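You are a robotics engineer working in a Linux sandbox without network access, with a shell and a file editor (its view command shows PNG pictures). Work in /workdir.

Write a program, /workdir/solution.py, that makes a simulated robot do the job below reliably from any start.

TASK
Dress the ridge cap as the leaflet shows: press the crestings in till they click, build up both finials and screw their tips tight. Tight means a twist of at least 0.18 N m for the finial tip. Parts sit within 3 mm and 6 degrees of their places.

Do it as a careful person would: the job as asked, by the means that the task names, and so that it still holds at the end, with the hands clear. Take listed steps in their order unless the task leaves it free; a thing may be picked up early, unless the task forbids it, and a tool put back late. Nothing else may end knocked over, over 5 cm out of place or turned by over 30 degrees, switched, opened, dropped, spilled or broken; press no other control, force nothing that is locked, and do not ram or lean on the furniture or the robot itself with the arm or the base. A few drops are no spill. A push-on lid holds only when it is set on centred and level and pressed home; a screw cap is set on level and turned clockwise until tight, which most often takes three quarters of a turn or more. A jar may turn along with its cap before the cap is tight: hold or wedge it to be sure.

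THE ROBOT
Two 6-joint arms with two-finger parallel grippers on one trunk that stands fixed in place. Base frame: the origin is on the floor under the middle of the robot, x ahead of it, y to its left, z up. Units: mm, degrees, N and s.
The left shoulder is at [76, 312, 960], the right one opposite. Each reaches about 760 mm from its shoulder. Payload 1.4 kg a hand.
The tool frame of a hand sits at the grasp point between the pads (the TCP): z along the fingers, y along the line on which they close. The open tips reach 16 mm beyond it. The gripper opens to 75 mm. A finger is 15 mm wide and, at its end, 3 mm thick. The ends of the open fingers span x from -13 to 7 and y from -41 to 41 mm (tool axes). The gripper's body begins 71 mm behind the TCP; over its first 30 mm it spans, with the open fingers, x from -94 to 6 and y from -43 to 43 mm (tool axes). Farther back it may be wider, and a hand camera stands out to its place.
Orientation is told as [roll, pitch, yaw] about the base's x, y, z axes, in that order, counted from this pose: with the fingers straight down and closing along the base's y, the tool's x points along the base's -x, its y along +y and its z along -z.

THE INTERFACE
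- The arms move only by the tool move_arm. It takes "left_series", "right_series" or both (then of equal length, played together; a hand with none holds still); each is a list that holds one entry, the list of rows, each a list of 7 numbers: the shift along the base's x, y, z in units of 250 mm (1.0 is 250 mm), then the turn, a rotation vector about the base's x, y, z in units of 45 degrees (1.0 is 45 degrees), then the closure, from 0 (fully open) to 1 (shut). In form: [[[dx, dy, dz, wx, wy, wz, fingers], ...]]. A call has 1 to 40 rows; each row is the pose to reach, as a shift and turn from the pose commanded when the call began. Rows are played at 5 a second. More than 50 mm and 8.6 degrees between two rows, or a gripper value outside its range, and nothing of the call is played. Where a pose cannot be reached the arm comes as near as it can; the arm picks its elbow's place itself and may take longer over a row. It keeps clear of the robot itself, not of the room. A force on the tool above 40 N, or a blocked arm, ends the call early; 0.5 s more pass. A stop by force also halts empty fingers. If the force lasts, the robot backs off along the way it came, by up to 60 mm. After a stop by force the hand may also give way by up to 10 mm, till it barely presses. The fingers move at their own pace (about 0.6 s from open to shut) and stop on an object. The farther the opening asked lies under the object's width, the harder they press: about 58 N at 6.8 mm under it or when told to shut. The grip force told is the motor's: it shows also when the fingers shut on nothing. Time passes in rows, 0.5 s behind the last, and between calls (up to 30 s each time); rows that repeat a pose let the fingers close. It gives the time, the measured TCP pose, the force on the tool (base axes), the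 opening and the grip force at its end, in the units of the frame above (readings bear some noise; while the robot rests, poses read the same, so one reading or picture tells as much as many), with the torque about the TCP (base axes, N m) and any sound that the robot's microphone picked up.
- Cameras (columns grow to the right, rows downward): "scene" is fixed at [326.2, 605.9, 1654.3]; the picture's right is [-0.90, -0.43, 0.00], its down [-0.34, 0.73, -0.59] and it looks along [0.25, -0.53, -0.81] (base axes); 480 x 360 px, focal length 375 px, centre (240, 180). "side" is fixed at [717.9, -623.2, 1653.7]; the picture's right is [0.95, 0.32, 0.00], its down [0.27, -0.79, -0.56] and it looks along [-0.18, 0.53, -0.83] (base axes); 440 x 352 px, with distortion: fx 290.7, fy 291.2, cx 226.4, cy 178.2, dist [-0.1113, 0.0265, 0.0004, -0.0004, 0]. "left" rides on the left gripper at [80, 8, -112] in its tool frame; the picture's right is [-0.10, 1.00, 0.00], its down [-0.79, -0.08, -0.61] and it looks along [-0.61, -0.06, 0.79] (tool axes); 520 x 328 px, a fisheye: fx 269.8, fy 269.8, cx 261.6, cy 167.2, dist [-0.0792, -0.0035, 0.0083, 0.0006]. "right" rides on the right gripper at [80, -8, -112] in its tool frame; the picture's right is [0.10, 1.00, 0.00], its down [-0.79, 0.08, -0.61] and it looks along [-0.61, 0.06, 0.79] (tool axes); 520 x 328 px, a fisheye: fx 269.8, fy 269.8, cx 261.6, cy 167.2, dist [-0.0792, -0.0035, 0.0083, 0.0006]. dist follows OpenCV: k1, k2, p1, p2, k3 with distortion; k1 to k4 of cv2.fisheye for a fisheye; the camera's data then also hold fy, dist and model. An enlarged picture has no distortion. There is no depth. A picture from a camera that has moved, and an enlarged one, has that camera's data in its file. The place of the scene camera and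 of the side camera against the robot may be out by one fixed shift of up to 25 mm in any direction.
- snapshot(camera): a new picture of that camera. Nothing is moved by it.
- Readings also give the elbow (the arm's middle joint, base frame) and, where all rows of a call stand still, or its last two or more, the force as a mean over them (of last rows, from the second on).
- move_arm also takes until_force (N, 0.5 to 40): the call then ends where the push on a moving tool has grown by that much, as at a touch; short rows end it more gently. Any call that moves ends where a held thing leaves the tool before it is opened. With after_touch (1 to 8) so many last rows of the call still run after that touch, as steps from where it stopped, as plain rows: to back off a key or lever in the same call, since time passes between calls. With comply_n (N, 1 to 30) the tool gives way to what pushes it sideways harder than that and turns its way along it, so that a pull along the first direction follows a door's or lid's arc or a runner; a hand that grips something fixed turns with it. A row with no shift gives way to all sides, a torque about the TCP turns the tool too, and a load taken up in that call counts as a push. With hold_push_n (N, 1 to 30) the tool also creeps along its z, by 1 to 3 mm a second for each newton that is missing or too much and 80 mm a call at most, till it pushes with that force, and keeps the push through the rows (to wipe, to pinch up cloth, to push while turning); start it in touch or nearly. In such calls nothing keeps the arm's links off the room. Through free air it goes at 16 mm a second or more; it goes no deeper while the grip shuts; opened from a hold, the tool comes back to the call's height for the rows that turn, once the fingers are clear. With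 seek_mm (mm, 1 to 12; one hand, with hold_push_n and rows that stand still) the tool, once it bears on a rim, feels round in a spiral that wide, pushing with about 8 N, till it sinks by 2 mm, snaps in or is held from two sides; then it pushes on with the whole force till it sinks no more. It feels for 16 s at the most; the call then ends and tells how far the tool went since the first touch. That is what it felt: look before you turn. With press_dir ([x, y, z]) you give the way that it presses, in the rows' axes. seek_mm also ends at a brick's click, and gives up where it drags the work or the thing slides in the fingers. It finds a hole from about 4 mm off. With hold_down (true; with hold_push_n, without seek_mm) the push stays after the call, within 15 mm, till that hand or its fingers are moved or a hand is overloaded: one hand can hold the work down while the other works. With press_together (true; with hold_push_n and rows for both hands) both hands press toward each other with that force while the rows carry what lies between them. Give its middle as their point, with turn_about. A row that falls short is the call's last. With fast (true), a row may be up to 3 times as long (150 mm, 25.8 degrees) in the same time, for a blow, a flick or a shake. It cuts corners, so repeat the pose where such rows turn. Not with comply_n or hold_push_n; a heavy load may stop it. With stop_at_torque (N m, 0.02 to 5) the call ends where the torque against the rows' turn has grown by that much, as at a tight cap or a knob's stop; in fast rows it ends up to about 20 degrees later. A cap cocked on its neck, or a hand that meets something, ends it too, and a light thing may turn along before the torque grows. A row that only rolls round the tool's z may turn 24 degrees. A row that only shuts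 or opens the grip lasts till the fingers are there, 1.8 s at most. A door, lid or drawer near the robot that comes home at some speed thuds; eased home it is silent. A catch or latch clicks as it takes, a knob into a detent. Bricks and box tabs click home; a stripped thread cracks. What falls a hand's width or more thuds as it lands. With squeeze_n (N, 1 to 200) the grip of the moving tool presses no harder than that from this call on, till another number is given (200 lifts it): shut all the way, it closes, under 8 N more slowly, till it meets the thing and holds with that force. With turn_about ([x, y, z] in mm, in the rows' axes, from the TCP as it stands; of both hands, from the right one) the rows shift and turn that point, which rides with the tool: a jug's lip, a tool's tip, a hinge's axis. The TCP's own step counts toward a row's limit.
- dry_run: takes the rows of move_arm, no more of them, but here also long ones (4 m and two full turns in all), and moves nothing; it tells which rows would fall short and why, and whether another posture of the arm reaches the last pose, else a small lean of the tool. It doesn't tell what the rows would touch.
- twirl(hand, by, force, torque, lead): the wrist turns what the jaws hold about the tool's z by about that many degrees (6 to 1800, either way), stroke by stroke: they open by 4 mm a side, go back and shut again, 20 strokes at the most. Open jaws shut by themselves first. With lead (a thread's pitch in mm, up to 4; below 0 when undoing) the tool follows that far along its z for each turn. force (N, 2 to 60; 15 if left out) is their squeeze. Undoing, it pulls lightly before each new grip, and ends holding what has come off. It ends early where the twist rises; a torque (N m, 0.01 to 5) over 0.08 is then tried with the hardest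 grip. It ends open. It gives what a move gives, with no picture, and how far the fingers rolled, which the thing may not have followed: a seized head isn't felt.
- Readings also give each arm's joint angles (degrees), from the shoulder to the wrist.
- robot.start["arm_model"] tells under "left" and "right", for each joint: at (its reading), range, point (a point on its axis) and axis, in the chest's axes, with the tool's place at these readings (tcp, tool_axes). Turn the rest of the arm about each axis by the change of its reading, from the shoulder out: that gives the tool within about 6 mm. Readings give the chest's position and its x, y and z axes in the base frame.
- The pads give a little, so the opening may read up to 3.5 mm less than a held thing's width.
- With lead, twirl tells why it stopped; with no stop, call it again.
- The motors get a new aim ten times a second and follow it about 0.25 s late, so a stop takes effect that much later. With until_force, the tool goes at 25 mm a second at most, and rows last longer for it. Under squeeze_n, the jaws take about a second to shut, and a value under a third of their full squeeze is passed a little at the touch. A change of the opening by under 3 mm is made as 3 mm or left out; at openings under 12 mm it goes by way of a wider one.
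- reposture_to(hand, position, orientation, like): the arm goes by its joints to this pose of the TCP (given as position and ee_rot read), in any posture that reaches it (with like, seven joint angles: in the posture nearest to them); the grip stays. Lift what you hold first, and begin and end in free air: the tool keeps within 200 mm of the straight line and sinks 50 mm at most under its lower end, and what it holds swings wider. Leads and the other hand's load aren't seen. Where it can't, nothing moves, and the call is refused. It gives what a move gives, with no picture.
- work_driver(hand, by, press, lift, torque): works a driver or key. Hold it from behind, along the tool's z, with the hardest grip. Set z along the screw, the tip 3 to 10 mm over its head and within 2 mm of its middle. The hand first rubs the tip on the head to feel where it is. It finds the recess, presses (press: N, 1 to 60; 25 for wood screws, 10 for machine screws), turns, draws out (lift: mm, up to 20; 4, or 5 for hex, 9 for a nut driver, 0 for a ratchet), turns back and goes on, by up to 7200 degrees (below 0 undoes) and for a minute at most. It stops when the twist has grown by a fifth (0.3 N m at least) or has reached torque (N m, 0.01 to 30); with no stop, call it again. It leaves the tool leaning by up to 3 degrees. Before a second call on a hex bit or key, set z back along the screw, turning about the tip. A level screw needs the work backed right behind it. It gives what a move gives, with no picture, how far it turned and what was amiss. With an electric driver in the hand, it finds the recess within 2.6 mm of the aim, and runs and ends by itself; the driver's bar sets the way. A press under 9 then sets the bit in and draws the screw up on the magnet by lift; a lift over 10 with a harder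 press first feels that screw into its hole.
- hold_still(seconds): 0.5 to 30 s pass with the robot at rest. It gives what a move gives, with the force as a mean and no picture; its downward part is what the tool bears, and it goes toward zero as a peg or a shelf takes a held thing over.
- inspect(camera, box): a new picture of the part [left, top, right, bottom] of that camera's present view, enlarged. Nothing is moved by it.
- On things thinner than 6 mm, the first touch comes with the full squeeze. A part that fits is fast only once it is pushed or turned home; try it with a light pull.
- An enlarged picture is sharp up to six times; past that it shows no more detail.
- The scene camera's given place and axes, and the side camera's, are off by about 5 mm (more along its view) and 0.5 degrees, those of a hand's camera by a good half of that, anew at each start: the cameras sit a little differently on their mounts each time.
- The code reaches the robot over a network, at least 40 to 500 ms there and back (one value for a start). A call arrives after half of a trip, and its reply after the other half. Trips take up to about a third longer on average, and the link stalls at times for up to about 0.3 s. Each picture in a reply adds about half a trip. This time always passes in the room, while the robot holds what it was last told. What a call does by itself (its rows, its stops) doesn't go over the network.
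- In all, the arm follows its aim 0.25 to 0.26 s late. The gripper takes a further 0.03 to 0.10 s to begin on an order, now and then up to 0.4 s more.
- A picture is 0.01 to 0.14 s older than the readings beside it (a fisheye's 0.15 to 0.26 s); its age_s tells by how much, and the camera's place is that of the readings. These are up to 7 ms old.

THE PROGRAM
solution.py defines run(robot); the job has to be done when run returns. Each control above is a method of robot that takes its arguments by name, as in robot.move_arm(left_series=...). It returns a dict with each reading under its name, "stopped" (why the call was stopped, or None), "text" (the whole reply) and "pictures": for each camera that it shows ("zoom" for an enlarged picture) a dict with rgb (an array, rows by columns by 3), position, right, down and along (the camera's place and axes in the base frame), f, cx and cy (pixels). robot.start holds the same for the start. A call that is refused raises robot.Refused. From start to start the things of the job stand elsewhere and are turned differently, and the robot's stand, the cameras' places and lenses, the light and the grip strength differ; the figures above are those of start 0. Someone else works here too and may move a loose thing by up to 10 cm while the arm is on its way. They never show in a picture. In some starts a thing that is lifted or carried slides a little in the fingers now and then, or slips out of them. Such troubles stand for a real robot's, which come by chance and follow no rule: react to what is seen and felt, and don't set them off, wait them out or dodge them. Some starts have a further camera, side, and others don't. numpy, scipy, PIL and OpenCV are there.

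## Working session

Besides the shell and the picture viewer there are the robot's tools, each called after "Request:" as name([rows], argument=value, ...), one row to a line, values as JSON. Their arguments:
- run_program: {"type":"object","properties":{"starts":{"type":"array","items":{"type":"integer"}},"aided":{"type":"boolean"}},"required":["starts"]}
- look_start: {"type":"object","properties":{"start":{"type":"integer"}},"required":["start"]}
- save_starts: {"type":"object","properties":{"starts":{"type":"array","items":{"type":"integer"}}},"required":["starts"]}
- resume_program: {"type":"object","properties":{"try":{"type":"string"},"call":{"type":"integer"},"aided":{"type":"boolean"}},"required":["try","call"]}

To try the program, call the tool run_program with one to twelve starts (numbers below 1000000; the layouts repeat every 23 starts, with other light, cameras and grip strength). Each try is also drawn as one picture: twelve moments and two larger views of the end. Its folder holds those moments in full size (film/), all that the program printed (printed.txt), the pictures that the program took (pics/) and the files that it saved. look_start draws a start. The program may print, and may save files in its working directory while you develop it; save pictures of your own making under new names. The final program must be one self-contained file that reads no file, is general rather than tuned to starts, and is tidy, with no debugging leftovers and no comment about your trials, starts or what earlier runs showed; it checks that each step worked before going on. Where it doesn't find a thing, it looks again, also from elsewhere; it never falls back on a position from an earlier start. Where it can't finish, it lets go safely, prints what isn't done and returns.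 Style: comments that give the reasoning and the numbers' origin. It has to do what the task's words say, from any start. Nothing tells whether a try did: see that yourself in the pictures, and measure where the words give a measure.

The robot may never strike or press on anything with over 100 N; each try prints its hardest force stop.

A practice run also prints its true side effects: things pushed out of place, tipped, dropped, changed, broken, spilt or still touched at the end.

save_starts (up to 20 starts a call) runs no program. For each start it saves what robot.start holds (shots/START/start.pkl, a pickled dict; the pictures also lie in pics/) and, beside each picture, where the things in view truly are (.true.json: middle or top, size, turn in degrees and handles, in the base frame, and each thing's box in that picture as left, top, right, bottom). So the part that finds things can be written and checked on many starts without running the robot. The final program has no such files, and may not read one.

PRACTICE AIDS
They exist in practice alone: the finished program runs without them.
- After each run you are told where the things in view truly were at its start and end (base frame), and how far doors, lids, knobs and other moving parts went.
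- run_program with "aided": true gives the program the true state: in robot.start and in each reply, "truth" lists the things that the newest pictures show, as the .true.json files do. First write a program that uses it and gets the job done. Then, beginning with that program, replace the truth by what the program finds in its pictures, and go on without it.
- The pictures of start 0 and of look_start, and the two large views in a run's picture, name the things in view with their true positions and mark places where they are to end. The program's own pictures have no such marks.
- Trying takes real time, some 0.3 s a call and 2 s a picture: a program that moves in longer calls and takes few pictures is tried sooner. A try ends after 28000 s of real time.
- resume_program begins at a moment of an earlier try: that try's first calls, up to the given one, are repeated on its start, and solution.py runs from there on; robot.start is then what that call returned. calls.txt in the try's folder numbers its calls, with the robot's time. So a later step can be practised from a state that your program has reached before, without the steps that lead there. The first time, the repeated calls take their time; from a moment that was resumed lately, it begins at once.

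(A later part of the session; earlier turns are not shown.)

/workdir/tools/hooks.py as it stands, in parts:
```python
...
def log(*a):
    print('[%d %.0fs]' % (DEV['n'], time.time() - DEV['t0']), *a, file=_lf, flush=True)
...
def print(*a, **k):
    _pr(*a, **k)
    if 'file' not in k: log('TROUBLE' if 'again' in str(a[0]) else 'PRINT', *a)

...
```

```bash
cd /workdir; W=200 ./E 091_start301 "PLAN|TROUBLE|DROPPED|HAND|ENTER|LOWER|LINED|MOVED|GAVEUP|FITTED|REORIENT|SETDOWN" 90
```

```text
== runs/091_start301
[61 165s] PLAN lily right 0.88 lean 60 [485.58 73.74 759.89] bearing 1
[91 210s] LINED lily off [-0.41 -0.78 22.47] [-0.33 -0.21 -0.08] F [-1.5, -0.6, -0.1] w 20.7 J3 62 [670, -26, 846] yaw -90 tilt 0 z [799, 894] err [ 4.4 -18.21 -1.27]
[92 212s] DROPPED right ('lily', 1) in [ 0.5 -0.57 11.78]
[96 216s] HAND [-1.39 13.78 19.26] 0
[96 216s] TROUBLE Trying again: the lily isn't in the hand.
[102 225s] PLAN lily right 0.75 lean 57.5 [673.87 -43.63 789.26] bearing -2
[137 270s] LINED lily off [ 0.62 0.26 20.48] [ 0.06 -0.12 0.3 ] F [-0.4, 0.1, -1.3] w 20.7 J3 59 [669, -25, 845] yaw -91 tilt 1 z [797, 892] err [ 4.45 -18.13 -2.24]
[140 276s] ENTER lily off [ 0.45 -0.02 -1.45] [ 0.21 -0.07 -0.01] F [-2.6, -1, 6.6] w 20.7 J3 60 [670, -25, 825] yaw -91 tilt 0 z [778, 873] err [ 3.85 -18.28 -4.17]
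[148 289s] FITTED lily 1 [-0.04 -0.06 0.31 0.02 -0.05 -0.08] proof 0.51 [670, -25, 825] yaw -91 tilt 0 z [778, 873] err [ 3.75 -18.71 -2.41]
[148 290s] PLAN lily right 0.61 lean 52.5 [ 489.72 -260.08 759.77] bearing -13
[188 342s] LINED lily off [ 0.41 -0.62 21.09] [ 0.16 -0.3 0.38] F [-0.7, 0.9, -0.8] w 20.1 J3 60 [671, -74, 845] yaw -90 tilt 1 z [798, 892] err [ 1.83 -18.86 -1.62]
[189 344s] DROPPED right ('lily', -1) beside [13.18 9.88 20.31]
[191 347s] HAND [12.21 11.15 21.45] 0
[191 347s] TROUBLE Trying again: the lily isn't in the hand.
[197 355s] PLAN lily right 0.61 lean 52.5 [672.26 -93.05 789.29] bearing -2
[202 362s] TROUBLE Trying again: the lily isn't where it was.
[202 362s] REORIENT [673.12 -67.39 740.01]
[213 389s] REORIENTED [672.82 -67.84 740.04]
[213 389s] REORIENT [672.82 -67.84 740.04]
[223 422s] REORIENTED [672.28 -66.9 740.05]
[286 528s] TROUBLE Trying again: no lily is to be seen.
[348 621s] TROUBLE Trying again: no lily is to be seen.
[348 621s] REORIENT [672.52 -67.64 739.67]
[358 650s] REORIENTED [672.94 -67.56 739.68]
[358 650s] REORIENT [672.94 -67.56 739.68]
[368 682s] REORIENTED [672.49 -67.46 739.68]
[429 775s] GAVEUP lily -1 no lily is to be seen [([670, -25, 825], 0), ([766, -13, 746], 93)]
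[429 780s] PLAN hood left 2.45 lean 65 [769.04 263.65 739.52] bearing -18
[466 824s] INHAND hood [ 0.27 -1.77 -1.32] [ 0.15 0.43 -1.1 ] q 0.71 w 30.6 [763, 297, 797] yaw 53 tilt 1 z [769, 826] err [ 15.97 -24.66 -1.81]
[485 858s] LINED hood off [ -0.02 -0.47 173.9 ] [0.86 0.04 0.48] F [-0.8, 0.1, -0.6] w 30.6 J3 47 [670, 143, 947] yaw 90 tilt 0 z [920, 974] err [ 11.54 -17.99 0.25]
[486 861s] ENTER hood off [ -1.75 1.04 161.15] [ 0.2 0.07 -0.18] F [3.2, -2.3, -0.1] w 30.6 J3 53 [671, 143, 935] yaw 89 tilt 1 z [907, 962] err [ 8.82 -19.65 -0.51]
[490 871s] LINED hood off [ 1.71 1.25 46.76] [ 0.28 -0.44 -0.04] F [1.3, -0.4, -1.2] w 30.6 J3 66 [670, 144, 821] yaw 89 tilt 1 z [793, 848] err [ 9.79 -17.64 -0.82]
[493 879s] LOWER_HOOD hood off [ 2.36 -1.3 -0.28] [-0.21 -0.63 0.06] F [-7, 1.2, 4.1] w 30.6 J3 66 [672, 143, 775] yaw 89 tilt 0 z [748, 802] err [ 10.09 -16.25 -1.81]
[507 901s] FITTED hood 1 [ 0.02 -0.16 0.16 0.01 -0.04 0.45] proof 0.61 [672, 144, 775] yaw 89 tilt 0 z [748, 802] err [ 9.45 -18.92 -1.5 ]
[507 910s] PLAN washer left 3.47 lean 50 [464.04 235.26 740.34] bearing -10
[595 1039s] LINED washer off [ 0.06 1.39 116.49] [-1.44 0.91 -0.35] F [2.2, 0.1, 0.5] w 30.6 J3 27 [659, 131, 921] yaw 108 tilt 5 z [915, 927] err [ 22.19 -21.83 0.35]
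[597 1043s] ENTER washer off [ 0.52 -0.06 107.42] [-0.58 0.07 0.05] F [0.4, 1, 2.2] w 30.6 J3 18 [660, 132, 921] yaw 108 tilt 5 z [915, 927] err [ 22.71 -22.5 -8.72]
[603 1060s] TROUBLE Trying again: the washer sticks on its rod.
[676 1177s] LINED washer off [ 3.44 12.98 104.03] [-3.16 -0.06 -0.26] F [-2.2, -0.2, 1.1] w 30.3 J3 16 [671, 127, 919] yaw 106 tilt 13 z [910, 928] err [ 0.92 -15.09 -10.14]
[732 1279s] MOVED end hood [667. 144. 777.] yaw 89 tilt 3
[732 1279s] MOVED lily cresting [666. -25. 828.] yaw -91 tilt 3
[736 1286s] LINED washer off [ 0.05 1.45 113.38] [-7.47 1.28 -0.59] F [-0.2, -0.3, 0.6] w 30.3 J3 19 [657, 131, 918] yaw 105 tilt 18 z [907, 929] err [ 25.81 -22.87 0.12]
[758 1325s] INHAND washer [-1.12 -4.1 0.24] [-7.31 1.62 0.08] q 0.83 w 30.3 
[800 1396s] MOVED end hood [665. 144. 782.] yaw 90 tilt 8
[800 1396s] MOVED lily cresting [659. -25. 832.] yaw -90 tilt 8
[817 1426s] LINED washer off [ -0.92 0.94 130.05] [-17.71 3.5 -1.03] F [-0.8, 0.9, 0.2] w 30.3 J3 16 
[818 1439s] MOVED end hood [653. 145. 790.] yaw 92 tilt 18
[818 1439s] MOVED lily cresting [645. -24. 838.] yaw -89 tilt 18
[820 1449s] MOVED lily cresting [652. -22. 836.] yaw -87 tilt 15
[821 1451s] MOVED end hood [655. 146. 785.] yaw 93 tilt 12
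[821 1451s] MOVED lily cresting [656. -22. 835.] yaw -87 tilt 12
[824 1457s] MOVED end hood [660. 146. 783.] yaw 94 tilt 4
[824 1457s] MOVED lily cresting [668. -22. 831.] yaw -87 tilt 4
[825 1459s] MOVED lily cresting [664. -22. 832.] yaw -87 tilt 7
[863 1525s] MOVED end hood [661. 150. 783.] yaw 94 tilt 4
[863 1525s] MOVED lily cresting [670. -18. 831.] yaw -87 tilt 4
[900 1589s] LINED washer off [-0.21 0.24 85.05] [-15.97 3.15 -1.11] F [0.3, 0.5, -1.9] w 30.3 J3 24 
[901 1591s] MOVED end hood [658. 153. 784.] yaw 95 tilt 4
[902 1603s] MOVED end hood [628. 164. 782.] yaw 107 tilt 8
[902 1603s] MOVED lily cresting [672. 2. 832.] yaw -74 tilt 8
[903 1609s] MOVED lily cresting [767. -9. 747.] yaw 3 tilt 90
[908 1617s] MOVED end hood [649. 165. 784.] yaw 103 tilt 8
[908 1617s] MOVED lily cresting [681. -1. 833.] yaw -78 tilt 8
[910 1620s] MOVED end hood [663. 163. 786.] yaw 100 tilt 7
[910 1620s] MOVED lily cresting [687. -4. 834.] yaw -81 tilt 7
[912 1624s] MOVED end hood [653. 162. 785.] yaw 102 tilt 7
[926 1650s] MOVED lily cresting [678. -4. 833.] yaw -80 tilt 7
[950 1689s] MOVED end hood [648. 161. 784.] yaw 102 tilt 7
[963 1709s] MOVED end hood [641. 161. 783.] yaw 103 tilt 6
[963 1709s] MOVED lily cresting [672. -4. 832.] yaw -79 tilt 6
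[983 1742s] LINED washer off [ 4.04 20.15 70.45] [-11.12 2.18 -1.49] F [2.1, -0.6, 0.1] w 30.3 J3 21 
[985 1753s] MOVED end hood [617. 169. 782.] yaw 112 tilt 8
[985 1753s] MOVED finial pedestal [556. 125. 758.] yaw 123 tilt 0
[985 1753s] MOVED lily cresting [672. 11. 833.] yaw -70 tilt 8
[985 1753s] TROUBLE Trying again: the washer won't go in.
[987 1773s] MOVED end hood [659. 287. 782.] yaw 78 tilt 1
[987 1773s] MOVED finial pedestal [541. 127. 758.] yaw 139 tilt 0
[987 1773s] MOVED lily cresting [620. 123. 834.] yaw -104 tilt 1
[987 1773s] MOVED clover cresting [ 497. -104. 784.] yaw -93 tilt 1
[988 1777s] MOVED end hood [667. 290. 782.] yaw 74 tilt 0
[988 1777s] MOVED finial pedestal [535. 130. 758.] yaw 141 tilt 0
[988 1777s] MOVED lily cresting [617. 129. 833.] yaw -108 tilt 0
[988 1777s] MOVED clover cresting [ 484. -103. 783.] yaw -88 tilt 0
[989 1782s] MOVED end hood [665. 305. 782.] yaw 76 tilt 0
[989 1782s] MOVED lily cresting [622. 142. 833.] yaw -106 tilt 0
[997 1802s] TROUBLE Trying again: the left arm is held up.
[1009 1844s] TROUBLE Trying again: the left arm is held up.
[1027 1914s] MOVED end hood [669. 306. 782.] yaw 75 tilt 0
[1039 1940s] GAVEUP washer 1 the left arm is held up [([666, 292, 814], 0), ([611, -492, 744], 0)]
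```

View /workdir/runs/091_start301/film.png

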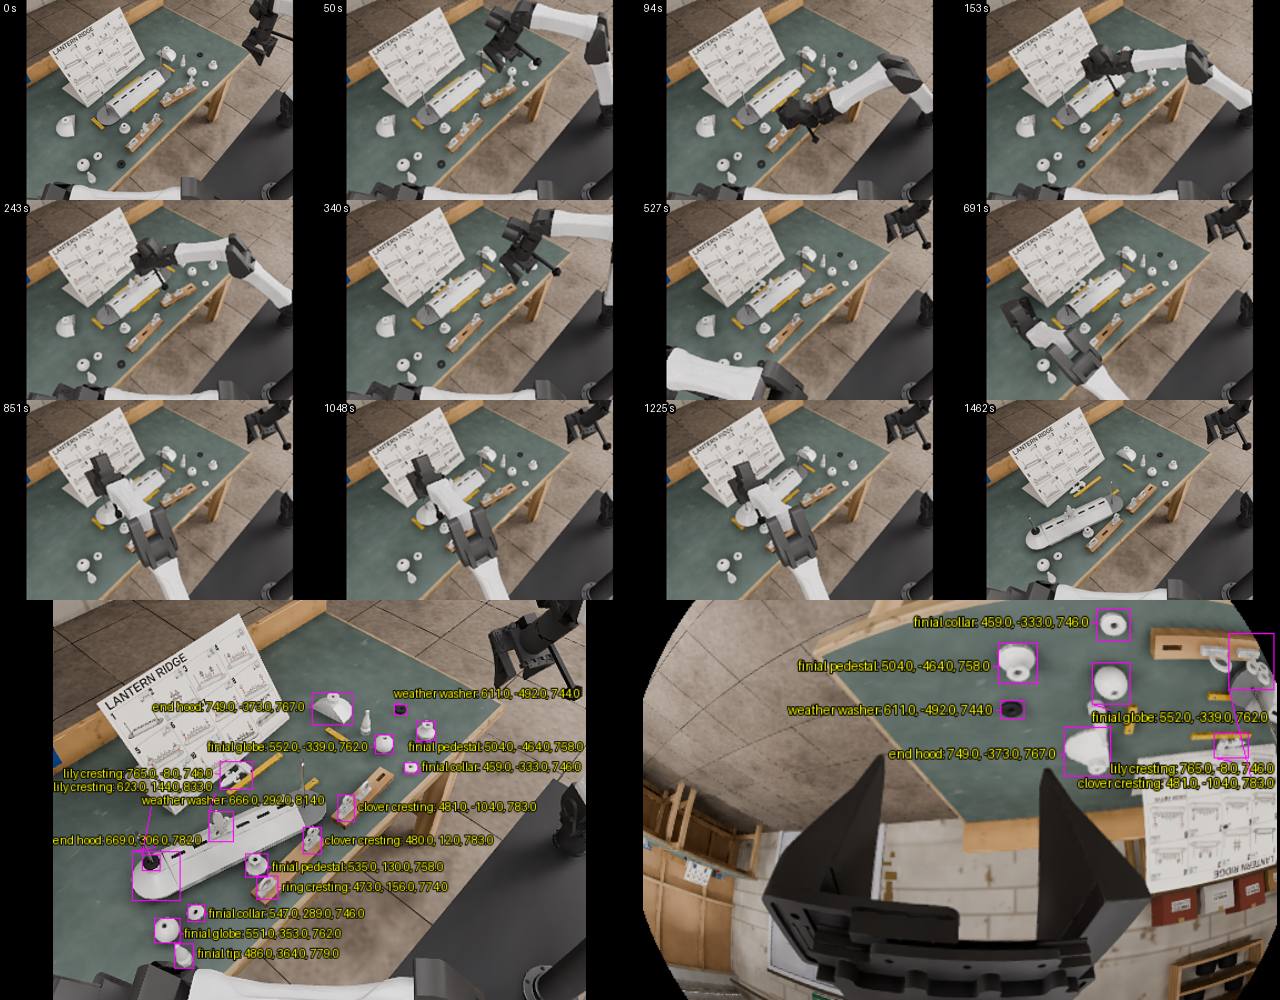

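```bash
cd /workdir; ./F 091_start301 505 605 190 | grep -v "settle" | head -70; for r in 073_start301 074_start301 075_start301 076_start301 077_start301; do ls -d runs/$r 2>/dev/null; done
```

```text
[505 897s] ident None [ 403. -120. 765.]
[507 901s] FITTED hood 1 [ 0.02 -0.16 0.16 0.01 -0.04 0.45] proof 0.61 TRUE [672, 144, 775] yaw 89 tilt 0 z [748, 802] err [ 9.45 -18.92 -1.5 ]
[507 910s] PLAN washer left 3.47 lean 50 [464.04 235.26 740.34] bearing -10
[512 921s] sight washer 0.77
[516 926s] sight washer 0.71
[520 930s] sight washer 0.97
[535 947s] TAKEN washer w 30.9 in-hand off [ 0.16 1.86 -1.52] [ 1.13 -0.36 0. ] TRUE [451, 246, 790] yaw 112 tilt 1 z [786, 795] err [ 14.31 -11.25 1.22]
[595 1039s] LINED washer off [ 0.06 1.39 116.49] [-1.44 0.91 -0.35] F [2.2, 0.1, 0.5] w 30.6 J3 27 TRUE [659, 131, 921] yaw 108 tilt 5 z [915, 927] err [ 22.19 -21.83 0.35]
[597 1043s] ENTER washer off [ 0.52 -0.06 107.42] [-0.58 0.07 0.05] F [0.4, 1, 2.2] w 30.6 J3 18 TRUE [660, 132, 921] yaw 108 tilt 5 z [915, 927] err [ 22.71 -22.5 -8.72]
[603 1060s] TROUBLE Trying again: the washer sticks on its rod.
runs/073_start301
```

```bash
cd /workdir; L=runs/091_start301/log.txt; awk -F'[][ ]' '$2>=500 && $2<=604' $L | cut -c1-200 | sed 's/  */ /g' | head -90; grep -E "SURVEYED|FITTED|TAKEN" $L | cut -c1-200 | sed 's/  */ /g'
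```

```text
[503 892s] fit l [503] d [ 1.08 0.49 -0.39] [ 0.09 -0.11 0.13] ridge:0.74/234 hood:0.61/63 pedestal:0.75/50 globe:0.86/34 clover:0.70/70 lily:0.53/68 tip:0.86/34 clover:0.66/64 collar:0.78/31 ring
[504 894s] fit l [504] d [ 0. -0.03 -0.05] [-0. -0.01 -0. ] ridge:0.46/156 hood:0.50/266 pedestal:0.69/106
[504 894s] THROUGH hood False
[505 897s] ident None [ 403. -120. 765.]
[507 901s] FITTED hood 1 [ 0.02 -0.16 0.16 0.01 -0.04 0.45] proof 0.61 TRUE [672.0, 144.0, 775.0] yaw 89.0 tilt 0 z [748.0, 802.0] err [ 9.45 -18.92 -1.5 ]
[507 901s] CHECKPOINT hood1 507
[507 910s] PLAN washer left 3.47 lean 50.0 [464.04 235.26 740.34] bearing -10
[511 920s] fit l [511] d [1.88 1.18 3.23] [-0.03 -0.43 0.18] ridge:0.75/109 hood:0.71/33 pedestal:0.33/43 globe:0.91/44 clover:0.67/81 lily:0.45/57 tip:0.79/79 clover:0.63/56 collar:0.62/39 washer:
[512 921s] fit l [512] d [-0.07 -0.01 0.02] [-0.01 0.06 0.01] ridge:0.96/51 hood:0.96/25 pedestal:0.85/13 washer:0.69/291
[512 921s] sight washer 0.77
[515 925s] fit l [515] d [0.38 0.34 0.42] [-0.08 -0.04 0.07] ridge:0.58/96 hood:0.66/27 pedestal:0.32/33 globe:0.90/39 clover:0.59/85 lily:0.58/25 tip:0.79/80 clover:0.61/57 collar:0.84/34 washer:0
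[516 926s] fit l [516] d [ 0.02 -0.04 -0. ] [-0. 0.02 0. ] ridge:0.96/40 hood:0.43/77 washer:0.52/300
[516 926s] sight washer 0.71
[517 927s] settle [-3.55 0.5 -3.82 0. 0.91 -0.02] -> [ 0.28 0.07 0.56 -0.09 -0.14 0.02] tries 1 J3 139
[519 929s] fit l [519] d [-0.22 0.1 -0.17] [-0.01 0. 0.01] ridge:0.60/99 hood:0.77/25 pedestal:0.13/23 globe:0.87/38 clover:0.61/83 lily:0.48/22 tip:0.78/79 clover:0.55/60 collar:0.70/31 washe
[520 930s] fit l [520] d [ 0.01 0. -0.07] [-0. -0.02 -0. ] ridge:0.90/43 hood:0.43/85 washer:0.97/303
[520 930s] sight washer 0.97
[530 939s] settle [-0.05 0.09 -4.17 -0.15 0.02 -0.01] -> [-0.67 0.44 -1.2 0.08 0.42 0.1 ] tries 10 J3 139
[534 945s] fit l [534] d [0.77 0.18 0.26] [ 0.04 -0.07 0.04] ridge:0.71/135 hood:0.75/29 pedestal:0.43/32 globe:0.85/45 clover:0.74/85 lily:0.64/71 tip:0.89/82 clover:0.66/63 collar:0.62/42 ring:0.
[534 946s] fit l [534] d [-0.01 -0. -0. ] [-0. 0. 0.] washer:0.49/60
[535 947s] fit l [535] d [-0.02 -0.07 -0.01] [-0. -0.02 0.01] ridge:0.59/70 hood:0.61/82 collar:0.70/44 washer:0.90/251
[535 947s] TAKEN washer w 30.9 in-hand off [ 0.16 1.86 -1.52] [ 1.13 -0.36 0. ] TRUE [451.0, 246.0, 790.0] yaw 112.0 tilt 1 z [786.0, 795.0] err [ 14.31 -11.25 1.22]
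[540 959s] fit l [540] d [-2.6 -0.62 -4.55] [ 0.07 0.64 -0.3 ] ridge:0.60/205 lily:0.49/109 hood:0.79/41
[540 959s] fit l [540] d [ 0. -0. -0.] [-0. 0. 0.] washer:0.47/59
[541 960s] fit l [541] d [ 0.08 -0.4 -0.03] [ 0.02 -0.02 -0. ] ridge:0.44/68 washer:0.83/222
[544 965s] fit l [544] d [0.75 1.46 1.9 ] [-0.07 -0.24 0.06] ridge:0.71/196 lily:0.58/111 hood:0.80/35
[544 965s] fit l [544] d [ 0. -0. -0.] [-0. 0. 0.] washer:0.69/61
[545 967s] fit l [545] d [-0.29 0.29 0.36] [ 0.03 -0.01 0.02] ridge:0.82/103 washer:0.58/232
[549 973s] settle [ 4.86 -4.22 1.78 -0.33 0.86 -0.16] -> [ 0.48 -0. -0.42 0.36 0.96 0.29] tries 4 J3 40
[551 975s] fit l [551] d [-0.87 0.32 -0.87] [ 0.03 0.18 -0.1 ] ridge:0.79/198 lily:0.54/113 hood:0.82/39
[551 975s] fit l [551] d [ 0. -0. -0.] [-0. 0. 0.] washer:0.69/62
[552 977s] fit l [552] d [-0.22 0.14 0.24] [ 0.02 -0.01 0.02] ridge:0.79/107 washer:0.71/235
[555 981s] settle [ 2.02 -1.35 0.4 0.43 1.76 0.23] -> [ 0.38 -0.38 1.47 0.59 1.2 0.17] tries 3 J3 37
[557 983s] fit l [557] d [-0.27 0.4 -0.39] [ 0. 0.03 -0.01] ridge:0.79/202 lily:0.57/113 hood:0.86/39
[557 983s] fit l [557] d [ 0. -0. -0.] [-0. 0. 0.] washer:0.66/61
[558 984s] fit l [558] d [-0.15 -0.02 0.24] [ 0.03 -0.02 0.01] ridge:0.85/111 washer:0.71/232
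[562 993s] settle [ 0.94 -0.79 1.58 0.61 1.7 0.21] -> [-0.11 -0.26 1.04 0.72 1.44 0.09] tries 4 J3 35
[564 995s] fit l [564] d [-0.76 0.29 -0.77] [ 0. 0.14 -0.07] ridge:0.81/204 lily:0.58/112 hood:0.85/39
[564 995s] fit l [564] d [ 0. -0. -0.] [-0. 0. 0.] washer:0.66/61
[565 996s] fit l [565] d [-0.25 0.15 0.38] [ 0.04 -0.01 0.02] ridge:0.93/107 washer:0.72/235
[566 998s] settle [ 1.25 -0.71 1.57 0.65 1.62 0.14] -> [ 0.02 -0.23 1.85 0.61 1.16 0.09] tries 1 J3 31
[568 1000s] fit l [568] d [-1.12 0.09 -1.17] [ 0.04 0.21 -0.12] ridge:0.80/203 lily:0.59/114 hood:0.84/40
[568 1000s] fit l [568] d [ 0. -0. -0.] [-0. 0. -0.] washer:0.64/62
[569 1002s] fit l [569] d [-0.18 0.16 0.18] [ 0.01 -0. 0.02] ridge:0.92/105 washer:0.72/232
[573 1007s] settle [ 0.98 -0.56 1.99 0.63 1.55 0.2 ] -> [ 1.88 -0.49 7.64 0.46 0.8 0.24] tries 4 J3 30
[575 1010s] fit l [575] d [-0.41 0.83 -0.4 ] [-0.02 0.1 0.02] ridge:0.78/208 lily:0.57/112 hood:0.84/41
[575 1010s] fit l [575] d [ 0. -0. -0.] [-0. 0. -0.] washer:0.66/62
[576 1011s] fit l [576] d [-0.17 0.11 0.2 ] [ 0.02 -0.01 0.01] ridge:0.88/104 washer:0.80/232
[580 1017s] settle [ 2.66 -1.07 5.38 0.69 1.51 0.15] -> [ 3.33 -1.39 17.88 -0.1 -0.35 0.46] tries 4 J3 25
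[582 1019s] fit l [582] d [-1.63 0.39 -3.34] [ 0.15 0.52 -0.18] ridge:0.53/211 lily:0.41/116 hood:0.67/43
[582 1019s] fit l [582] d [ 0. -0. -0.] [ 0. -0. -0.] washer:0.67/63
[583 1021s] fit l [583] d [-0.09 0.27 0.14] [ 0.01 -0.02 -0. ] ridge:0.56/122 washer:0.76/221
[587 1028s] sync left True
[588 1029s] settle [ 0.16 -0.37 8.27 0.47 1.58 0.58] -> [ -3.12 1.08 -15.1 1.49 4.03 0.53] tries 5 J3 28
[590 1032s] fit l [590] d [-1.8 0.86 -3.88] [ 0.13 0.66 -0.08] ridge:0.74/204 lily:0.40/110 hood:0.62/42
[590 1032s] fit l [590] d [ 0. -0. -0.] [-0. 0. -0.] washer:0.68/62
[591 1033s] fit l [591] d [-0.08 0.1 0.06] [-0. 0.01 0.01] ridge:0.38/69 washer:0.75/248
[595 1039s] settle [ 3.67 -1.51 -2.08 0.82 1.76 0.41] -> [ 1.31 -0.11 6.11 0.97 1.4 0.35] tries 4 J3 27
[595 1039s] LINED washer off [ 0.06 1.39 116.49] [-1.44 0.91 -0.35] F [2.2, 0.1, 0.5] w 30.6 J3 27 TRUE [659.0, 131.0, 921.0] yaw 108.0 tilt 5 z [915.0, 927.0] err [ 22.19 -21.83 0.35]
[597 1043s] ENTER washer off [ 0.52 -0.06 107.42] [-0.58 0.07 0.05] F [0.4, 1.0, 2.2] w 30.6 J3 18 TRUE [660.0, 132.0, 921.0] yaw 108.0 tilt 5 z [915.0, 927.0] err [ 22.71 -22.5 -8.72]
[603 1060s] TROUBLE Trying again: the washer sticks on its rod.
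[603 1060s] CHECKPOINT trouble603 603
[604 1063s] sync left True
[61 165s] SURVEYED missing []
[81 193s] TAKEN lily w 20.7 in-hand off [ 0.32 -0.58 -0.21] [-0.76 -0.37 -0.13] TRUE [477.0, 85.0, 831.0] yaw -87.0 tilt 0 z [784.0, 878.0] err [ 8.48 -11.69 -0.7 ]
[123 251s] TAKEN lily w 20.7 in-hand off [-0.22 -1.33 0.79] [-0.27 0.24 0.05] TRUE [669.0, -25.0, 860.0] yaw -90.0 tilt 1 z [812.0, 907.0] err [ 5.54 -18.48 -2.36]
[148 289s] FITTED lily 1 [-0.04 -0.06 0.31 0.02 -0.05 -0.08] proof 0.51 TRUE [670.0, -25.0, 825.0] yaw -91.0 tilt 0 z [778.0, 873.0] err [ 3.75 -18.71 -2.41]
[168 314s] TAKEN lily w 20.1 in-hand off [-0.44 0.05 -1.54] [-0.72 0.24 0.04] TRUE [495.0, -248.0, 838.0] yaw -101.0 tilt 1 z [791.0, 885.0] err [ -4.13 -11.97 -0.44]
[466 824s] TAKEN hood w 30.6 in-hand off [-0.31 -0.18 -1.4 ] [ 1.75 1.03 -1.1 ] TRUE [763.0, 297.0, 797.0] yaw 53.0 tilt 1 z [769.0, 826.0] err [ 15.97 -24.66 -1.81]
[507 901s] FITTED hood 1 [ 0.02 -0.16 0.16 0.01 -0.04 0.45] proof 0.61 TRUE [672.0, 144.0, 775.0] yaw 89.0 tilt 0 z [748.0, 802.0] err [ 9.45 -18.92 -1.5 ]
[535 947s] TAKEN washer w 30.9 in-hand off [ 0.16 1.86 -1.52] [ 1.13 -0.36 0. ] TRUE [451.0, 246.0, 790.0] yaw 112.0 tilt 1 z [786.0, 795.0] err [ 14.31 -11.25 1.22]
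```

```bash
cd /workdir; python3 - <<'EOF'
import glob,re,collections
rows=[]
for f in sorted(glob.glob('runs/0[5-9]*/log.txt')):
    plan=None; n0=0
    for l in open(f):
        m=re.match(r'\[(\d+) \d+s\] PLAN (\w+) (\w+) ([\d.]+) lean ([\d.]+)',l)
        if m: plan=m.groups()
        m=re.match(r'\[(\d+) \d+s\] LINED (\w+) .* J3 (\d+)',l)
        if m and plan and plan[1]==m[2]:
            rows.append((int(m[3]),m[2],plan[2],float(plan[3]),float(plan[4]),f.split('/')[1],int(m[1])-int(plan[0]))); plan=None
print(len(rows))
rows.sort()
for r in rows[:45]: print(r)
import numpy as np
for k in ('lily','clover','ring','hood','washer','pedestal','globe','collar','tip'):
    a=np.array([r[0] for r in rows if r[1]==k]); c=np.array([r[3] for r in rows if r[1]==k]); print(k,len(a),np.percentile(a,[0,2,10,50]), np.percentile(c,[50,90,98,100]))
EOF
sed -n 80,135p src/75_plans.py
```

```text
1163
(27, 'washer', 'left', 3.47, 50.0, '091_start301', 88)
(31, 'hood', 'right', 3.28, 65.0, '072_start240', 84)
(37, 'hood', 'left', 3.39, 62.5, '053_start98', 42)
(37, 'washer', 'left', 3.71, 50.0, '071_start232', 59)
(39, 'washer', 'left', 3.04, 50.0, '069_start209', 51)
(40, 'hood', 'left', 3.38, 62.5, '071_start236', 48)
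(41, 'globe', 'left', 1.4, 52.5, '050_start71', 50)
(41, 'washer', 'left', 3.99, 50.0, '071_start232', 55)
(42, 'washer', 'left', 3.01, 50.0, '050_start71', 36)
(43, 'collar', 'left', 2.61, 50.0, '069_start209', 40)
(43, 'globe', 'left', 1.28, 52.5, '069_start209', 45)
(43, 'washer', 'left', 2.77, 50.0, '057_start117', 38)
(44, 'hood', 'left', 1.35, 60.0, '057_start121', 47)
(45, 'clover', 'left', 1.23, 62.5, '067_start186', 43)
(45, 'collar', 'left', 3.12, 50.0, '050_start71', 38)
(45, 'hood', 'left', 2.42, 52.5, '072_start238', 27)
(45, 'hood', 'left', 2.58, 65.0, '071_start232', 45)
(45, 'hood', 'right', 1.38, 55.0, '072_start253', 47)
(46, 'collar', 'left', 1.34, 47.5, '050_start80', 63)
(46, 'collar', 'left', 1.56, 47.5, '057_start123', 29)
(46, 'collar', 'left', 2.42, 50.0, '057_start117', 37)
(46, 'hood', 'right', 2.77, 62.5, '072_start253', 44)
(47, 'collar', 'left', 1.36, 47.5, '060_start172', 43)
(47, 'collar', 'left', 1.36, 47.5, '069_start218', 36)
(47, 'hood', 'left', 2.45, 65.0, '091_start301', 56)
(47, 'hood', 'left', 2.74, 65.0, '053_start94', 40)
(47, 'hood', 'right', 2.33, 52.5, '053_start92', 53)
(47, 'tip', 'left', 1.2, 47.5, '060_start162', 41)
(48, 'collar', 'left', 1.3, 47.5, '071_start234', 30)
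(48, 'collar', 'left', 1.37, 47.5, '057_start126', 45)
(48, 'collar', 'left', 1.49, 47.5, '069_start215', 45)
(48, 'hood', 'left', 1.09, 60.0, '069_start216', 36)
(48, 'lily', 'right', 1.05, 57.5, '057_start115', 55)
(48, 'tip', 'left', 3.12, 52.5, '050_start71', 52)
(48, 'washer', 'left', 3.07, 47.5, '071_start234', 35)
(49, 'collar', 'left', 0.95, 47.5, '060_start162', 35)
(49, 'collar', 'left', 1.28, 47.5, '069_start211', 48)
(49, 'collar', 'left', 1.36, 47.5, '057_start119', 45)
(49, 'globe', 'left', 1.21, 52.5, '057_start117', 45)
(49, 'hood', 'left', 2.86, 65.0, '050_start71', 41)
(49, 'hood', 'right', 2.37, 62.5, '072_start254', 70)
(49, 'lily', 'left', 1.13, 67.5, '060_start169', 45)
(49, 'tip', 'left', 2.62, 50.0, '057_start117', 36)
(49, 'washer', 'left', 2.46, 47.5, '057_start116', 41)
(50, 'hood', 'left', 1.12, 60.0, '056_start101', 42)
lily 157 [48.   50.12 55.   59.  ] [0.76  1.004 1.13  1.4  ]
clover 135 [45.   53.36 56.   59.  ] [0.73   0.946  1.1756 2.29  ]
ring 126 [56.  57.5 60.  67. ] [1.28  1.415 1.46  2.12 ]
hood 168 [31.   44.34 50.   67.  ] [1.21   2.869  3.4266 4.62  ]
washer 134 [27.   40.32 51.3  57.  ] [2.25   2.835  3.2456 3.99  ]
pedestal 122 [52. 54. 59. 62.] [0.53   0.589  0.7674 0.86  ]
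globe 113 [41.   50.44 57.   61.  ] [0.52   0.678  1.0948 1.4   ]
collar 104 [43. 46. 49. 59.] [0.73   1.354  2.3684 3.12  ]
tip 104 [47.   49.06 53.   59.  ] [0.86   1.459  2.5564 3.12  ]
    costs = {bearing: stance_cost(arm, T @ holding(kind, lean, bearing), width, rise, cloud)
             for bearing in ((-90, 90) if kind in CRESTINGS else range(0, 360, 10))
             if abs(wrap(bearing - outward(arm, T))) < 80}
    return {bearing: cost for bearing, cost in costs.items() if cost < np.inf}


def longest_stroke(arm, T, cloud):
    """The hand's poses, 8 degrees apart and in the frame of a tip at T, along the longest
    clockwise arc that it can make with ease."""
    def easy(hand):
        return stance_cost(arm, T @ hand, SWINGING, 0, cloud) < 1.3

    def sweep(lean, angles):
        return list(takewhile(easy, (holding("tip", lean, outward(arm, T) + a) for a in angles)))

    return max((sweep(lean, range(4, 70, 8))[::-1] + sweep(lean, range(-4, -70, -8))
                for lean in (55, 60, 65, 70)), key=len)


def flat_holds(grip, T):
    """The tool's poses in the frame of a cresting that lies on its face at T. The jaws close across
    its width, with the fingertips' corners just over the table."""
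    hands = (pose(5.5 * T[2, :3] - 2 * UP) @ holding(grip, *way) for way in product(range(-180, 180, 5), (-90, 90)))
    return [hand for hand in hands if (T @ hand)[2, 2] < -0.5]


def squeeze_cost(arm, grip, tool, cloud):
    """The stance_cost at a fallen cresting. It mostly lies close by a rack or a cleat, on which
    the tapered back of a finger may slide by 3 mm."""
    if apply(tool, np.vstack(BODY))[:, 2].min() < TABLE + 15:
        return np.inf
    return stance_cost(arm, tool, GRIPS[grip].width + GRIPS[grip].spare - 6, 15, cloud)


def raisings(arm, part, T, goal, cloud):
    """Ways to bring a cresting from lying at T to its goal. The hand leans toward its top, so as
    to lean by less than 78 degrees at the goal, where the camera would meet the table."""
    width = GRIPS[part.kind].width + LETTING_GO
    for hand in flat_holds(part.kind, T):
        cost = squeeze_cost(arm, part.kind, T @ hand, cloud) if hand[2, 2] < -0.2 else np.inf
        for put in (hand, standing(0, 0, 0, 180) @ hand) if cost < np.inf else ():
            yield Plan(cost + stance_cost(arm, goal @ put, width, TENON + 6, cloud), arm, part, hand, put)


def layings(arm, part, goal, spots, cloud):
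    """Ways to lay a fallen cresting on a spot from which it can be raised to its goal, or at
    least be taken anew: the cost, the grip, the plan for taking it and the hand's pose at the spot.

    The wrist leans best to the side, so the top is turned about square to the arm.
    """
    takes = [(grip, Plan(squeeze_cost(arm, grip, part.at() @ hand, cloud), arm, part, hand, hand))
             for grip in ("sole", part.kind) for hand in flat_holds(grip, part.at())]
    takes = sorted((take for take in takes if take[1].cost < np.inf), key=lambda take: take[1].cost)[:8]
    for spot, yaw in product(spots, (-25, -5, 15, 165, 185, 205)) if takes else ():
        R = turn((0, 0, heading(spot - arm.points[0]) + yaw)) @ turn((LYING[part.kind], 0, 0))
        # Half way up, its middle plane lies about 5 mm over the table.
```

```bash
cd /workdir; for r in 071_start232 069_start209 057_start117 050_start71; do grep -E "PLAN washer left|(LINED|ENTER|LOWER) washer|TROUBLE|FITTED (hood|washer)" runs/$r/log.txt | sed 's/  */ /g' | cut -c1-190; echo; done; sed -n 135,200p src/75_plans.py; grep -n "washer" src/20_shapes.py
```

```text
[111 227s] TROUBLE Trying again: the hood isn't in the hand.
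[125 246s] FITTED hood 1 [-0.22 -0.21 0.27 0.06 -0.06 -0.03] proof 0.46 
[185 344s] FITTED hood -1 [ 0.3 0.02 -0. 0.05 -0.04 0. ] proof 0.60 TRUE [669.0, -244.0, 775.0] yaw -90.0 tilt 0 z [748.0, 802.0] err [ 0.13 -12.43 -0.87]
[185 363s] PLAN washer left 0.00 lean 35.0 [466.56 239.42 740. ] bearing -8
[243 463s] PLAN washer left 0.00 lean 42.5 [669.21 246.48 739.99] bearing -5
[281 545s] PLAN washer left 0.00 lean 40.0 [659.21 247.29 739.93] bearing -5
[324 632s] PLAN washer left 0.00 lean 40.0 [656.73 248.05 740.02] bearing -5
[367 713s] PLAN washer left 3.71 lean 50.0 [655.36 247.85 739.91] bearing -6
[426 787s] LINED washer off [ -1.37 -0.6 125.52] [-0.24 0.02 0.02] F [0.2, 0.4, 0.4] w 30.4 J3 37 TRUE [669.0, 127.0, 929.0] yaw 105.0 tilt 1 z [924.0, 933.0] err [ 12.16 -14.03 0.87]
[428 792s] ENTER washer off [ 1.22 1.37 101.26] [ 0.7 -0.29 0.13] F [2.2, -2.6, -0.3] w 30.4 J3 42 TRUE [670.0, 128.0, 906.0] yaw 105.0 tilt 0 z [902.0, 910.0] err [ 9.43 -12.5 -0.41]
[430 800s] TROUBLE Trying again: the washer sticks on its rod.
[455 837s] LINED washer off [ -1.03 0.53 120.4 ] [-0.94 0.6 -0.35] F [2.6, -1.3, 0.8] w 30.4 J3 49 TRUE [670.0, 127.0, 923.0] yaw 103.0 tilt 2 z [918.0, 928.0] err [ 10.09 -13.41 1.71]
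[456 840s] ENTER washer off [ -1.71 -0.21 105.88] [ 0.17 0.02 -0.28] F [-2.3, 0.7, -0.3] w 30.4 J3 48 TRUE [670.0, 128.0, 909.0] yaw 103.0 tilt 1 z [905.0, 913.0] err [ 10.95 -15.22 1.21]
[458 848s] TROUBLE Trying again: the washer sticks on its rod.
[493 955s] LINED washer off [ -0.75 -1.28 125.1 ] [ 0.08 -0.02 0.16] F [-0.5, 0.3, -0.6] w 30.4 J3 47 TRUE [671.0, 128.0, 930.0] yaw 103.0 tilt 0 z [926.0, 934.0] err [ 11.3 -13.76 -0.35]
[495 959s] ENTER washer off [ 0.03 1.37 103.96] [-0.11 -0. 0.01] F [-0.1, -0.1, 0.2] w 30.4 J3 54 TRUE [670.0, 128.0, 910.0] yaw 103.0 tilt 1 z [906.0, 914.0] err [ 9.7 -12.95 -1.51]
[497 966s] TROUBLE Trying again: the washer sticks on its rod.
[513 1025s] PLAN washer left 0.00 lean 40.0 [653.93 246.63 739.95] bearing -5
[548 1107s] PLAN washer left 0.00 lean 40.0 [654.61 246.3 739.97] bearing -5
[583 1195s] PLAN washer left 0.00 lean 40.0 [656.5 245.48 739.95] bearing -5
[627 1296s] PLAN washer left 0.00 lean 40.0 [656.98 245.11 740. ] bearing -5
[661 1379s] PLAN washer left 3.99 lean 50.0 [654.61 247.58 739.93] bearing -6
[716 1452s] LINED washer off [ -0.16 -0.15 121.16] [-0.63 -0.28 0.07] F [0.8, 0.1, 0.2] w 30.1 J3 41 TRUE [671.0, 128.0, 925.0] yaw 103.0 tilt 2 z [920.0, 929.0] err [ 9.96 -12.53 0.48]
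[728 1468s] LINED washer off [ 0.31 -0.21 121.07] [-0.24 0. 0.05] F [-0.5, -0.7, -0.3] w 30.1 J3 39 TRUE [670.0, 129.0, 925.0] yaw 103.0 tilt 2 z [920.0, 929.0] err [ 11.28 -13.11 0.41]
[741 1486s] LINED washer off [ 0. -0.61 121.07] [-0.34 0.14 0.11] F [-0.1, -0.3, -0.8] w 30.1 J3 39 TRUE [671.0, 128.0, 925.0] yaw 103.0 tilt 2 z [920.0, 929.0] err [ 10.82 -12.59 0.45]
[744 1491s] ENTER washer off [ 1.04 2.44 108.29] [ 0.53 -0.2 0.06] F [1.3, -0.3, 1.6] w 30.1 J3 42 TRUE [670.0, 129.0, 914.0] yaw 103.0 tilt 1 z [909.0, 918.0] err [ 8.92 -12.54 -1.34]
[805 1598s] LINED washer off [ 0.89 0.43 121.61] [-0.13 0.08 0.14] F [-1.4, 0.7, -0.3] w 32.0 J3 64 TRUE [668.0, -229.0, 927.0] yaw -58.0 tilt 1 z [923.0, 932.0] err [ 1.51 -11.45 0.81]
[808 1601s] TROUBLE Trying again: the washer isn't in the hand.
[823 1619s] FITTED washer -1 [-0.03 -0.07 -0.11 0.05 -0.01 0. ] proof 0.46 TRUE [670.0, -228.0, 806.0] yaw -29.0 tilt 0 z [802.0, 810.0] err [ -1.56 -12.19 0.18]
[907 1748s] TROUBLE Trying again: the globe isn't in the hand.
[959 1820s] TROUBLE Trying again: the collar isn't in the hand.
[965 1826s] TROUBLE Trying again: a part isn't in its place.
[1434 2494s] TROUBLE Trying again: the collar can't be reached.

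[440 814s] FITTED hood 1 [-0.21 0.09 -0.01 -0.02 -0.18 0.13] proof 0.57 TRUE [670.0, 144.0, 775.0] yaw 88.0 tilt 0 z [748.0, 802.0] err [ 11.81 -14.26 -1.25]
[500 911s] FITTED hood -1 [ 0.46 0.27 0.23 -0.16 -0.12 0.01] proof 0.84 TRUE [669.0, -244.0, 775.0] yaw -90.0 tilt 0 z [748.0, 802.0] err [ 1.04 -11.75 -0.67]
[500 930s] PLAN washer left 3.04 lean 50.0 [464.68 239.48 740.15] bearing -10
[551 1011s] LINED washer off [ 0.56 0.53 121.37] [-0.96 -0.09 -0.29] F [-1.9, 0.7, -0.5] w 31.6 J3 39 TRUE [665.0, 129.0, 928.0] yaw 109.0 tilt 4 z [923.0, 934.0] err [ 15.61 -13.86 -1.47]
[553 1015s] ENTER washer off [ -0.33 0.08 109.48] [-0.51 0.22 -0.02] F [3.3, -0.6, 0.3] w 31.6 J3 40 TRUE [668.0, 128.0, 918.0] yaw 109.0 tilt 4 z [912.0, 923.0] err [ 13.1 -13.74 -3.35]
[554 1020s] LOWER washer off [-0.8 0.62 -2.83] [-0.15 -0.25 -0.1 ] F [-1.3, 0.3, 2.8] w 31.6 J3 56 TRUE [670.0, 128.0, 807.0] yaw 109.0 tilt 3 z [802.0, 812.0] err [ 10.89 -14.14 -4.66]
[562 1033s] FITTED washer 1 [-0.15 -0.05 -0.16 0.14 -0.02 -0. ] proof 0.83 TRUE [670.0, 128.0, 806.0] yaw 109.0 tilt 0 z [802.0, 810.0] err [ 11.15 -13.42 -0.99]
[596 1095s] LINED washer off [ -0.35 0.34 121.95] [-0.33 -0.19 -0.04] F [-3.0, -0.3, -1.5] w 31.8 J3 63 TRUE [668.0, -228.0, 928.0] yaw -58.0 tilt 1 z [924.0, 933.0] err [ 2.29 -12.01 -1.15]
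[597 1097s] ENTER washer off [ 1.18 1.6 109.5 ] [ 0.14 -0.02 -0.11] F [1.8, 0.7, 0.7] w 31.8 J3 66 TRUE [669.0, -228.0, 916.0] yaw -58.0 tilt 1 z [912.0, 921.0] err [ 2.49 -13.58 -1.6 ]
[598 1103s] LOWER washer off [-0.7 0.55 -1.79] [-0.22 -0.15 -0.08] F [-0.1, -0.5, 2.4] w 31.8 J3 77 TRUE [670.0, -228.0, 806.0] yaw -58.0 tilt 1 z [802.0, 810.0] err [ 0.72 -11.6 -2.89]
[606 1117s] FITTED washer -1 [ 0.06 0.17 0.13 -0.17 -0.05 -0. ] proof 0.92 TRUE [670.0, -228.0, 806.0] yaw -58.0 tilt 0 z [802.0, 810.0] err [ 0.47 -12.54 -0.82]

[501 836s] FITTED hood 1 [-0.23 -0. 0.07 0.05 -0.07 0.15] proof 0.50 TRUE [670.0, 144.0, 775.0] yaw 89.0 tilt 0 z [748.0, 802.0] err [ 2.97 -7.16 -1.36]
[561 937s] FITTED hood -1 [ 0.59 0.32 0.2 -0.08 0. 0.27] proof 0.69 TRUE [670.0, -244.0, 775.0] yaw -90.0 tilt 0 z [748.0, 802.0] err [-3.18 -5.23 -0.24]
[561 944s] PLAN washer left 2.77 lean 50.0 [458.15 245.43 740.25] bearing -10
[599 998s] LINED washer off [ -0.52 0.95 119.76] [ 0.08 -0.07 -0.07] F [-1.5, -0.9, -0.7] w 30.6 J3 43 TRUE [664.0, 128.0, 926.0] yaw 111.0 tilt 2 z [921.0, 931.0] err [ 7.39 -6.4 -1.55]
[601 1001s] ENTER washer off [ -1.92 -0.21 109.42] [-0.55 0.09 -0.17] F [0.6, -0.1, 1.3] w 30.5 J3 47 TRUE [668.0, 127.0, 917.0] yaw 111.0 tilt 3 z [912.0, 922.0] err [ 4.48 -6.82 -2.89]
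[603 1007s] LOWER washer off [ 0.13 1.38 -0.7 ] [ 0.06 -0.36 -0.17] F [1.7, 0.5, 1.3] w 30.5 J3 60 TRUE [669.0, 127.0, 808.0] yaw 110.0 tilt 2 z [803.0, 813.0] err [ 1.96 -4.99 -4.02]
[611 1018s] FITTED washer 1 [-0.07 0.03 -0.44 0.11 -0.02 -0. ] proof 0.85 TRUE [669.0, 128.0, 806.0] yaw 110.0 tilt 0 z [802.0, 810.0] err [ 3.34 -6.12 -1.75]
[646 1072s] LINED washer off [ 0.37 -0.15 119.25] [-0.12 -0.58 -0.28] F [-0.6, 0.6, 0.2] w 31.9 J3 65 TRUE [668.0, -228.0, 926.0] yaw -78.0 tilt 1 z [921.0, 930.0] err [-1.74 -5.83 -1.45]
[647 1075s] ENTER washer off [ 0.66 0.17 106.09] [-0.13 -0. -0.36] F [0.4, -0.2, 1.6] w 31.9 J3 67 TRUE [669.0, -227.0, 913.0] yaw -78.0 tilt 1 z [909.0, 917.0] err [-2.43 -7.19 -1.6 ]
[648 1080s] LOWER washer off [-0.08 -0.41 -0.57] [-0.21 -0.07 -0.04] F [-1.2, -1.2, 1.9] w 31.9 J3 79 TRUE [669.0, -227.0, 807.0] yaw -77.0 tilt 0 z [803.0, 811.0] err [-3.07 -6.6 -2.26]
[656 1092s] FITTED washer -1 [-0.45 -0.04 -0.18 -0.07 -0.09 -0. ] proof 0.79 TRUE [669.0, -227.0, 806.0] yaw -77.0 tilt 0 z [802.0, 810.0] err [-2.43 -6.09 -0.71]
[955 1624s] TROUBLE Trying again: the tip isn't where it was.

[427 619s] FITTED hood 1 [ 0.63 0.14 0.39 0.09 0.08 -0.45] proof 0.59 TRUE [670.0, 144.0, 775.0] yaw 90.0 tilt 0 z [748.0, 802.0] err [ 4.45 -13.04 -0.99]
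[480 713s] FITTED hood -1 [ 0.44 0.3 0.15 -0.14 -0.06 0.07] proof 0.78 TRUE [669.0, -244.0, 775.0] yaw -91.0 tilt 0 z [748.0, 802.0] err [ -4.52 -11.62 -0.59]
[480 723s] PLAN washer left 3.01 lean 50.0 [457.36 239.08 740.79] bearing -10
[516 775s] LINED washer off [ -0.3 -0.49 124.39] [-0.32 0.11 0.08] F [-1.6, -0.9, -0.8] w 30.6 J3 42 TRUE [668.0, 128.0, 930.0] yaw 108.0 tilt 2 z [925.0, 934.0] err [ 6.77 -12.85 -1.01]
[517 777s] ENTER washer off [ -1.9 1.28 104.18] [-0.09 0.02 -0.12] F [0.5, -0.7, 0.6] w 30.6 J3 47 TRUE [669.0, 128.0, 910.0] yaw 108.0 tilt 1 z [906.0, 915.0] err [ 3.97 -14.44 -1.22]
[518 781s] LOWER washer off [-0.95 0.77 -1.03] [ 0.09 -0.01 0.1 ] F [-2.2, 0.0, 3.6] w 30.6 J3 59 TRUE [671.0, 127.0, 806.0] yaw 108.0 tilt 0 z [802.0, 810.0] err [ 2.48 -12.68 -2.43]
[526 793s] FITTED washer 1 [-0.17 -0.06 0.22 -0.08 -0. -0. ] proof 0.76 TRUE [671.0, 127.0, 806.0] yaw 108.0 tilt 0 z [802.0, 810.0] err [ 3.14 -11.87 -1.15]
[577 853s] LINED washer off [ 0.14 -1.2 120. ] [-0.56 -0.91 -0.27] F [2.4, 0.6, 0.6] w 30.9 J3 63 TRUE [667.0, -229.0, 927.0] yaw -58.0 tilt 1 z [922.0, 931.0] err [ -3.22 -11.11 -1.87]
[578 855s] ENTER washer off [ -0.12 0.54 107.72] [-0.01 -0.07 -0.02] F [3.0, 0.7, 0.5] w 30.9 J3 66 TRUE [668.0, -228.0, 916.0] yaw -57.0 tilt 1 z [911.0, 920.0] err [ -2.55 -11.97 -3.15]
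[579 860s] LOWER washer off [0.42 0.09 0.18] [0.1 0.03 0.06] F [0.5, 0.2, -0.3] w 30.9 J3 78 TRUE [668.0, -229.0, 810.0] yaw -57.0 tilt 2 z [805.0, 814.0] err [ -3.23 -11.64 -4.69]
[587 869s] FITTED washer -1 [-0.24 -0.09 -0.15 -0.08 -0.04 0. ] proof 0.84 TRUE [668.0, -228.0, 806.0] yaw -55.0 tilt 0 z [802.0, 810.0] err [ -3.39 -11.9 -0.99]

        # Half way up, its middle plane lies about 5 mm over the table.
        T = pose((*spot[:2], TABLE + 6), R) @ pose(-part.shape.middle)
        if plain_turn(part.at(), T):
            raising = cheapest(raisings(arm, part, T, goal, cloud))
            more = ((raising.cost if raising else 10) + np.linalg.norm((T - part.at())[:3, 3]) / 400
                    + shortfall(gap_to(BOUNDS[part.kind], apply(inverse(T), cloud)), 3, 20))
            for grip, plan in takes:
                yield plan.cost + squeeze_cost(arm, grip, T @ plan.put, cloud) + more, grip, plan, T @ plan.put


def plans(arm, part, goal, cloud):
    """Ways to take a part and bring it to its goal with the same lean of the hand.

    Only the hood has a front, so only it must be held from the same side at both ends. From more
    than 125 degrees round, its cone would hide the flat end that shows how it is turned.
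    """
    kind, grip = part.kind, GRIPS[part.kind]
    for lean in np.arange(30, 70, 2.5):
        takes = stances(arm, kind, upright(part.at()), lean, grip.width + grip.spare, 15, cloud)
        puts = takes and stances(arm, kind, goal, lean, grip.width + LETTING_GO, entry_of(kind) + 6, cloud)
        for a, b in product(takes, puts):
            if a == b or kind != "hood":
                blind = 3 * shortfall(180 - abs(wrap(a)), 55, 75) if kind == "hood" else 0
                yield Plan(takes[a] + puts[b] + blind + 0.01 * lean, arm, part,
                           holding(kind, lean, a), holding(kind, lean, b))


def cheapest(options):
    """Of options that begin with their cost, the best one that will do at all."""
    return min((option for option in options if option[0] < np.inf), key=lambda option: option[0], default=None)


def holds(arm, part, grip, lean, cloud):
    """Plans for just lifting a finial's part by one of the GRIPS."""
    T, width = upright(part.at()), GRIPS[grip].width + GRIPS[grip].spare
    for swing in range(-45, 46, 5):
        hand = holding(grip, lean, outward(arm, T) + swing)
        yield Plan(stance_cost(arm, T @ hand, width, 15, cloud), arm, part, hand, hand)


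def easiest_hold(arm, part, cloud):
    return cheapest(plan for lean in np.arange(35, 70, 2.5) for plan in holds(arm, part, part.kind, lean, cloud))


def turnings(arm, part, grip, axis, spots, cloud):
    """Ways to take a part at one lean of the hand and set it on a spot at another, which brings its
    axis nearer to the vertical: the cost, the plan for taking it and the hand's pose at the spot.

    Leaning back by more than 35 degrees, the gripper's body would meet the table.
    """
    def easy(tools):
        width = GRIPS[grip].width + GRIPS[grip].spare
        costs = ((stance_cost(arm, tool, width, 15, cloud), tool) for tool in tools)
        return [(cost, tool) for cost, tool in costs if cost < AWKWARD]

    def left_to_do(axis, put):
        if part.kind == "globe":      # it keeps any tilt, and its two ends are alike
            return np.degrees(np.arccos(0.999 * abs(axis[2]))) / 7
        if (tilt := np.degrees(np.arccos(0.999 * axis[2]))) < STEADY[part.kind]:
            return tilt / 7
        # It will fall over again; with its top toward the shoulder it can then be stood up.
        return 15 + axis @ (put[:3, 3] - arm.points[0]) / 100

    T, leans = upright(part.at()), range(-35, 61, 5)
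    place = pose(apply(T, GRIPS[grip].height * UP) - GRIPS[grip].height * UP)
    puts = easy(spot @ holding(grip, *way) for (_, spot), *way in product(spots, leans, range(-90, 91, 45)))
17:HEIGHT = dict(hood=54, washer=8, pedestal=36, globe=44, collar=12, tip=79, lily=80, clover=62,
20:FINIAL = ("hood", "washer", "pedestal", "globe", "collar", "tip")      # from the bottom up
80:    washer=[bored([(16.2, 0), (17.1, 0.9), (17.1, 7.1), (16.2, 8)])],
87:SHAPES = {kind: Shape(pieces, tone=-1 if kind == "washer" else 1) for kind, pieces in PIECES.items()}
```

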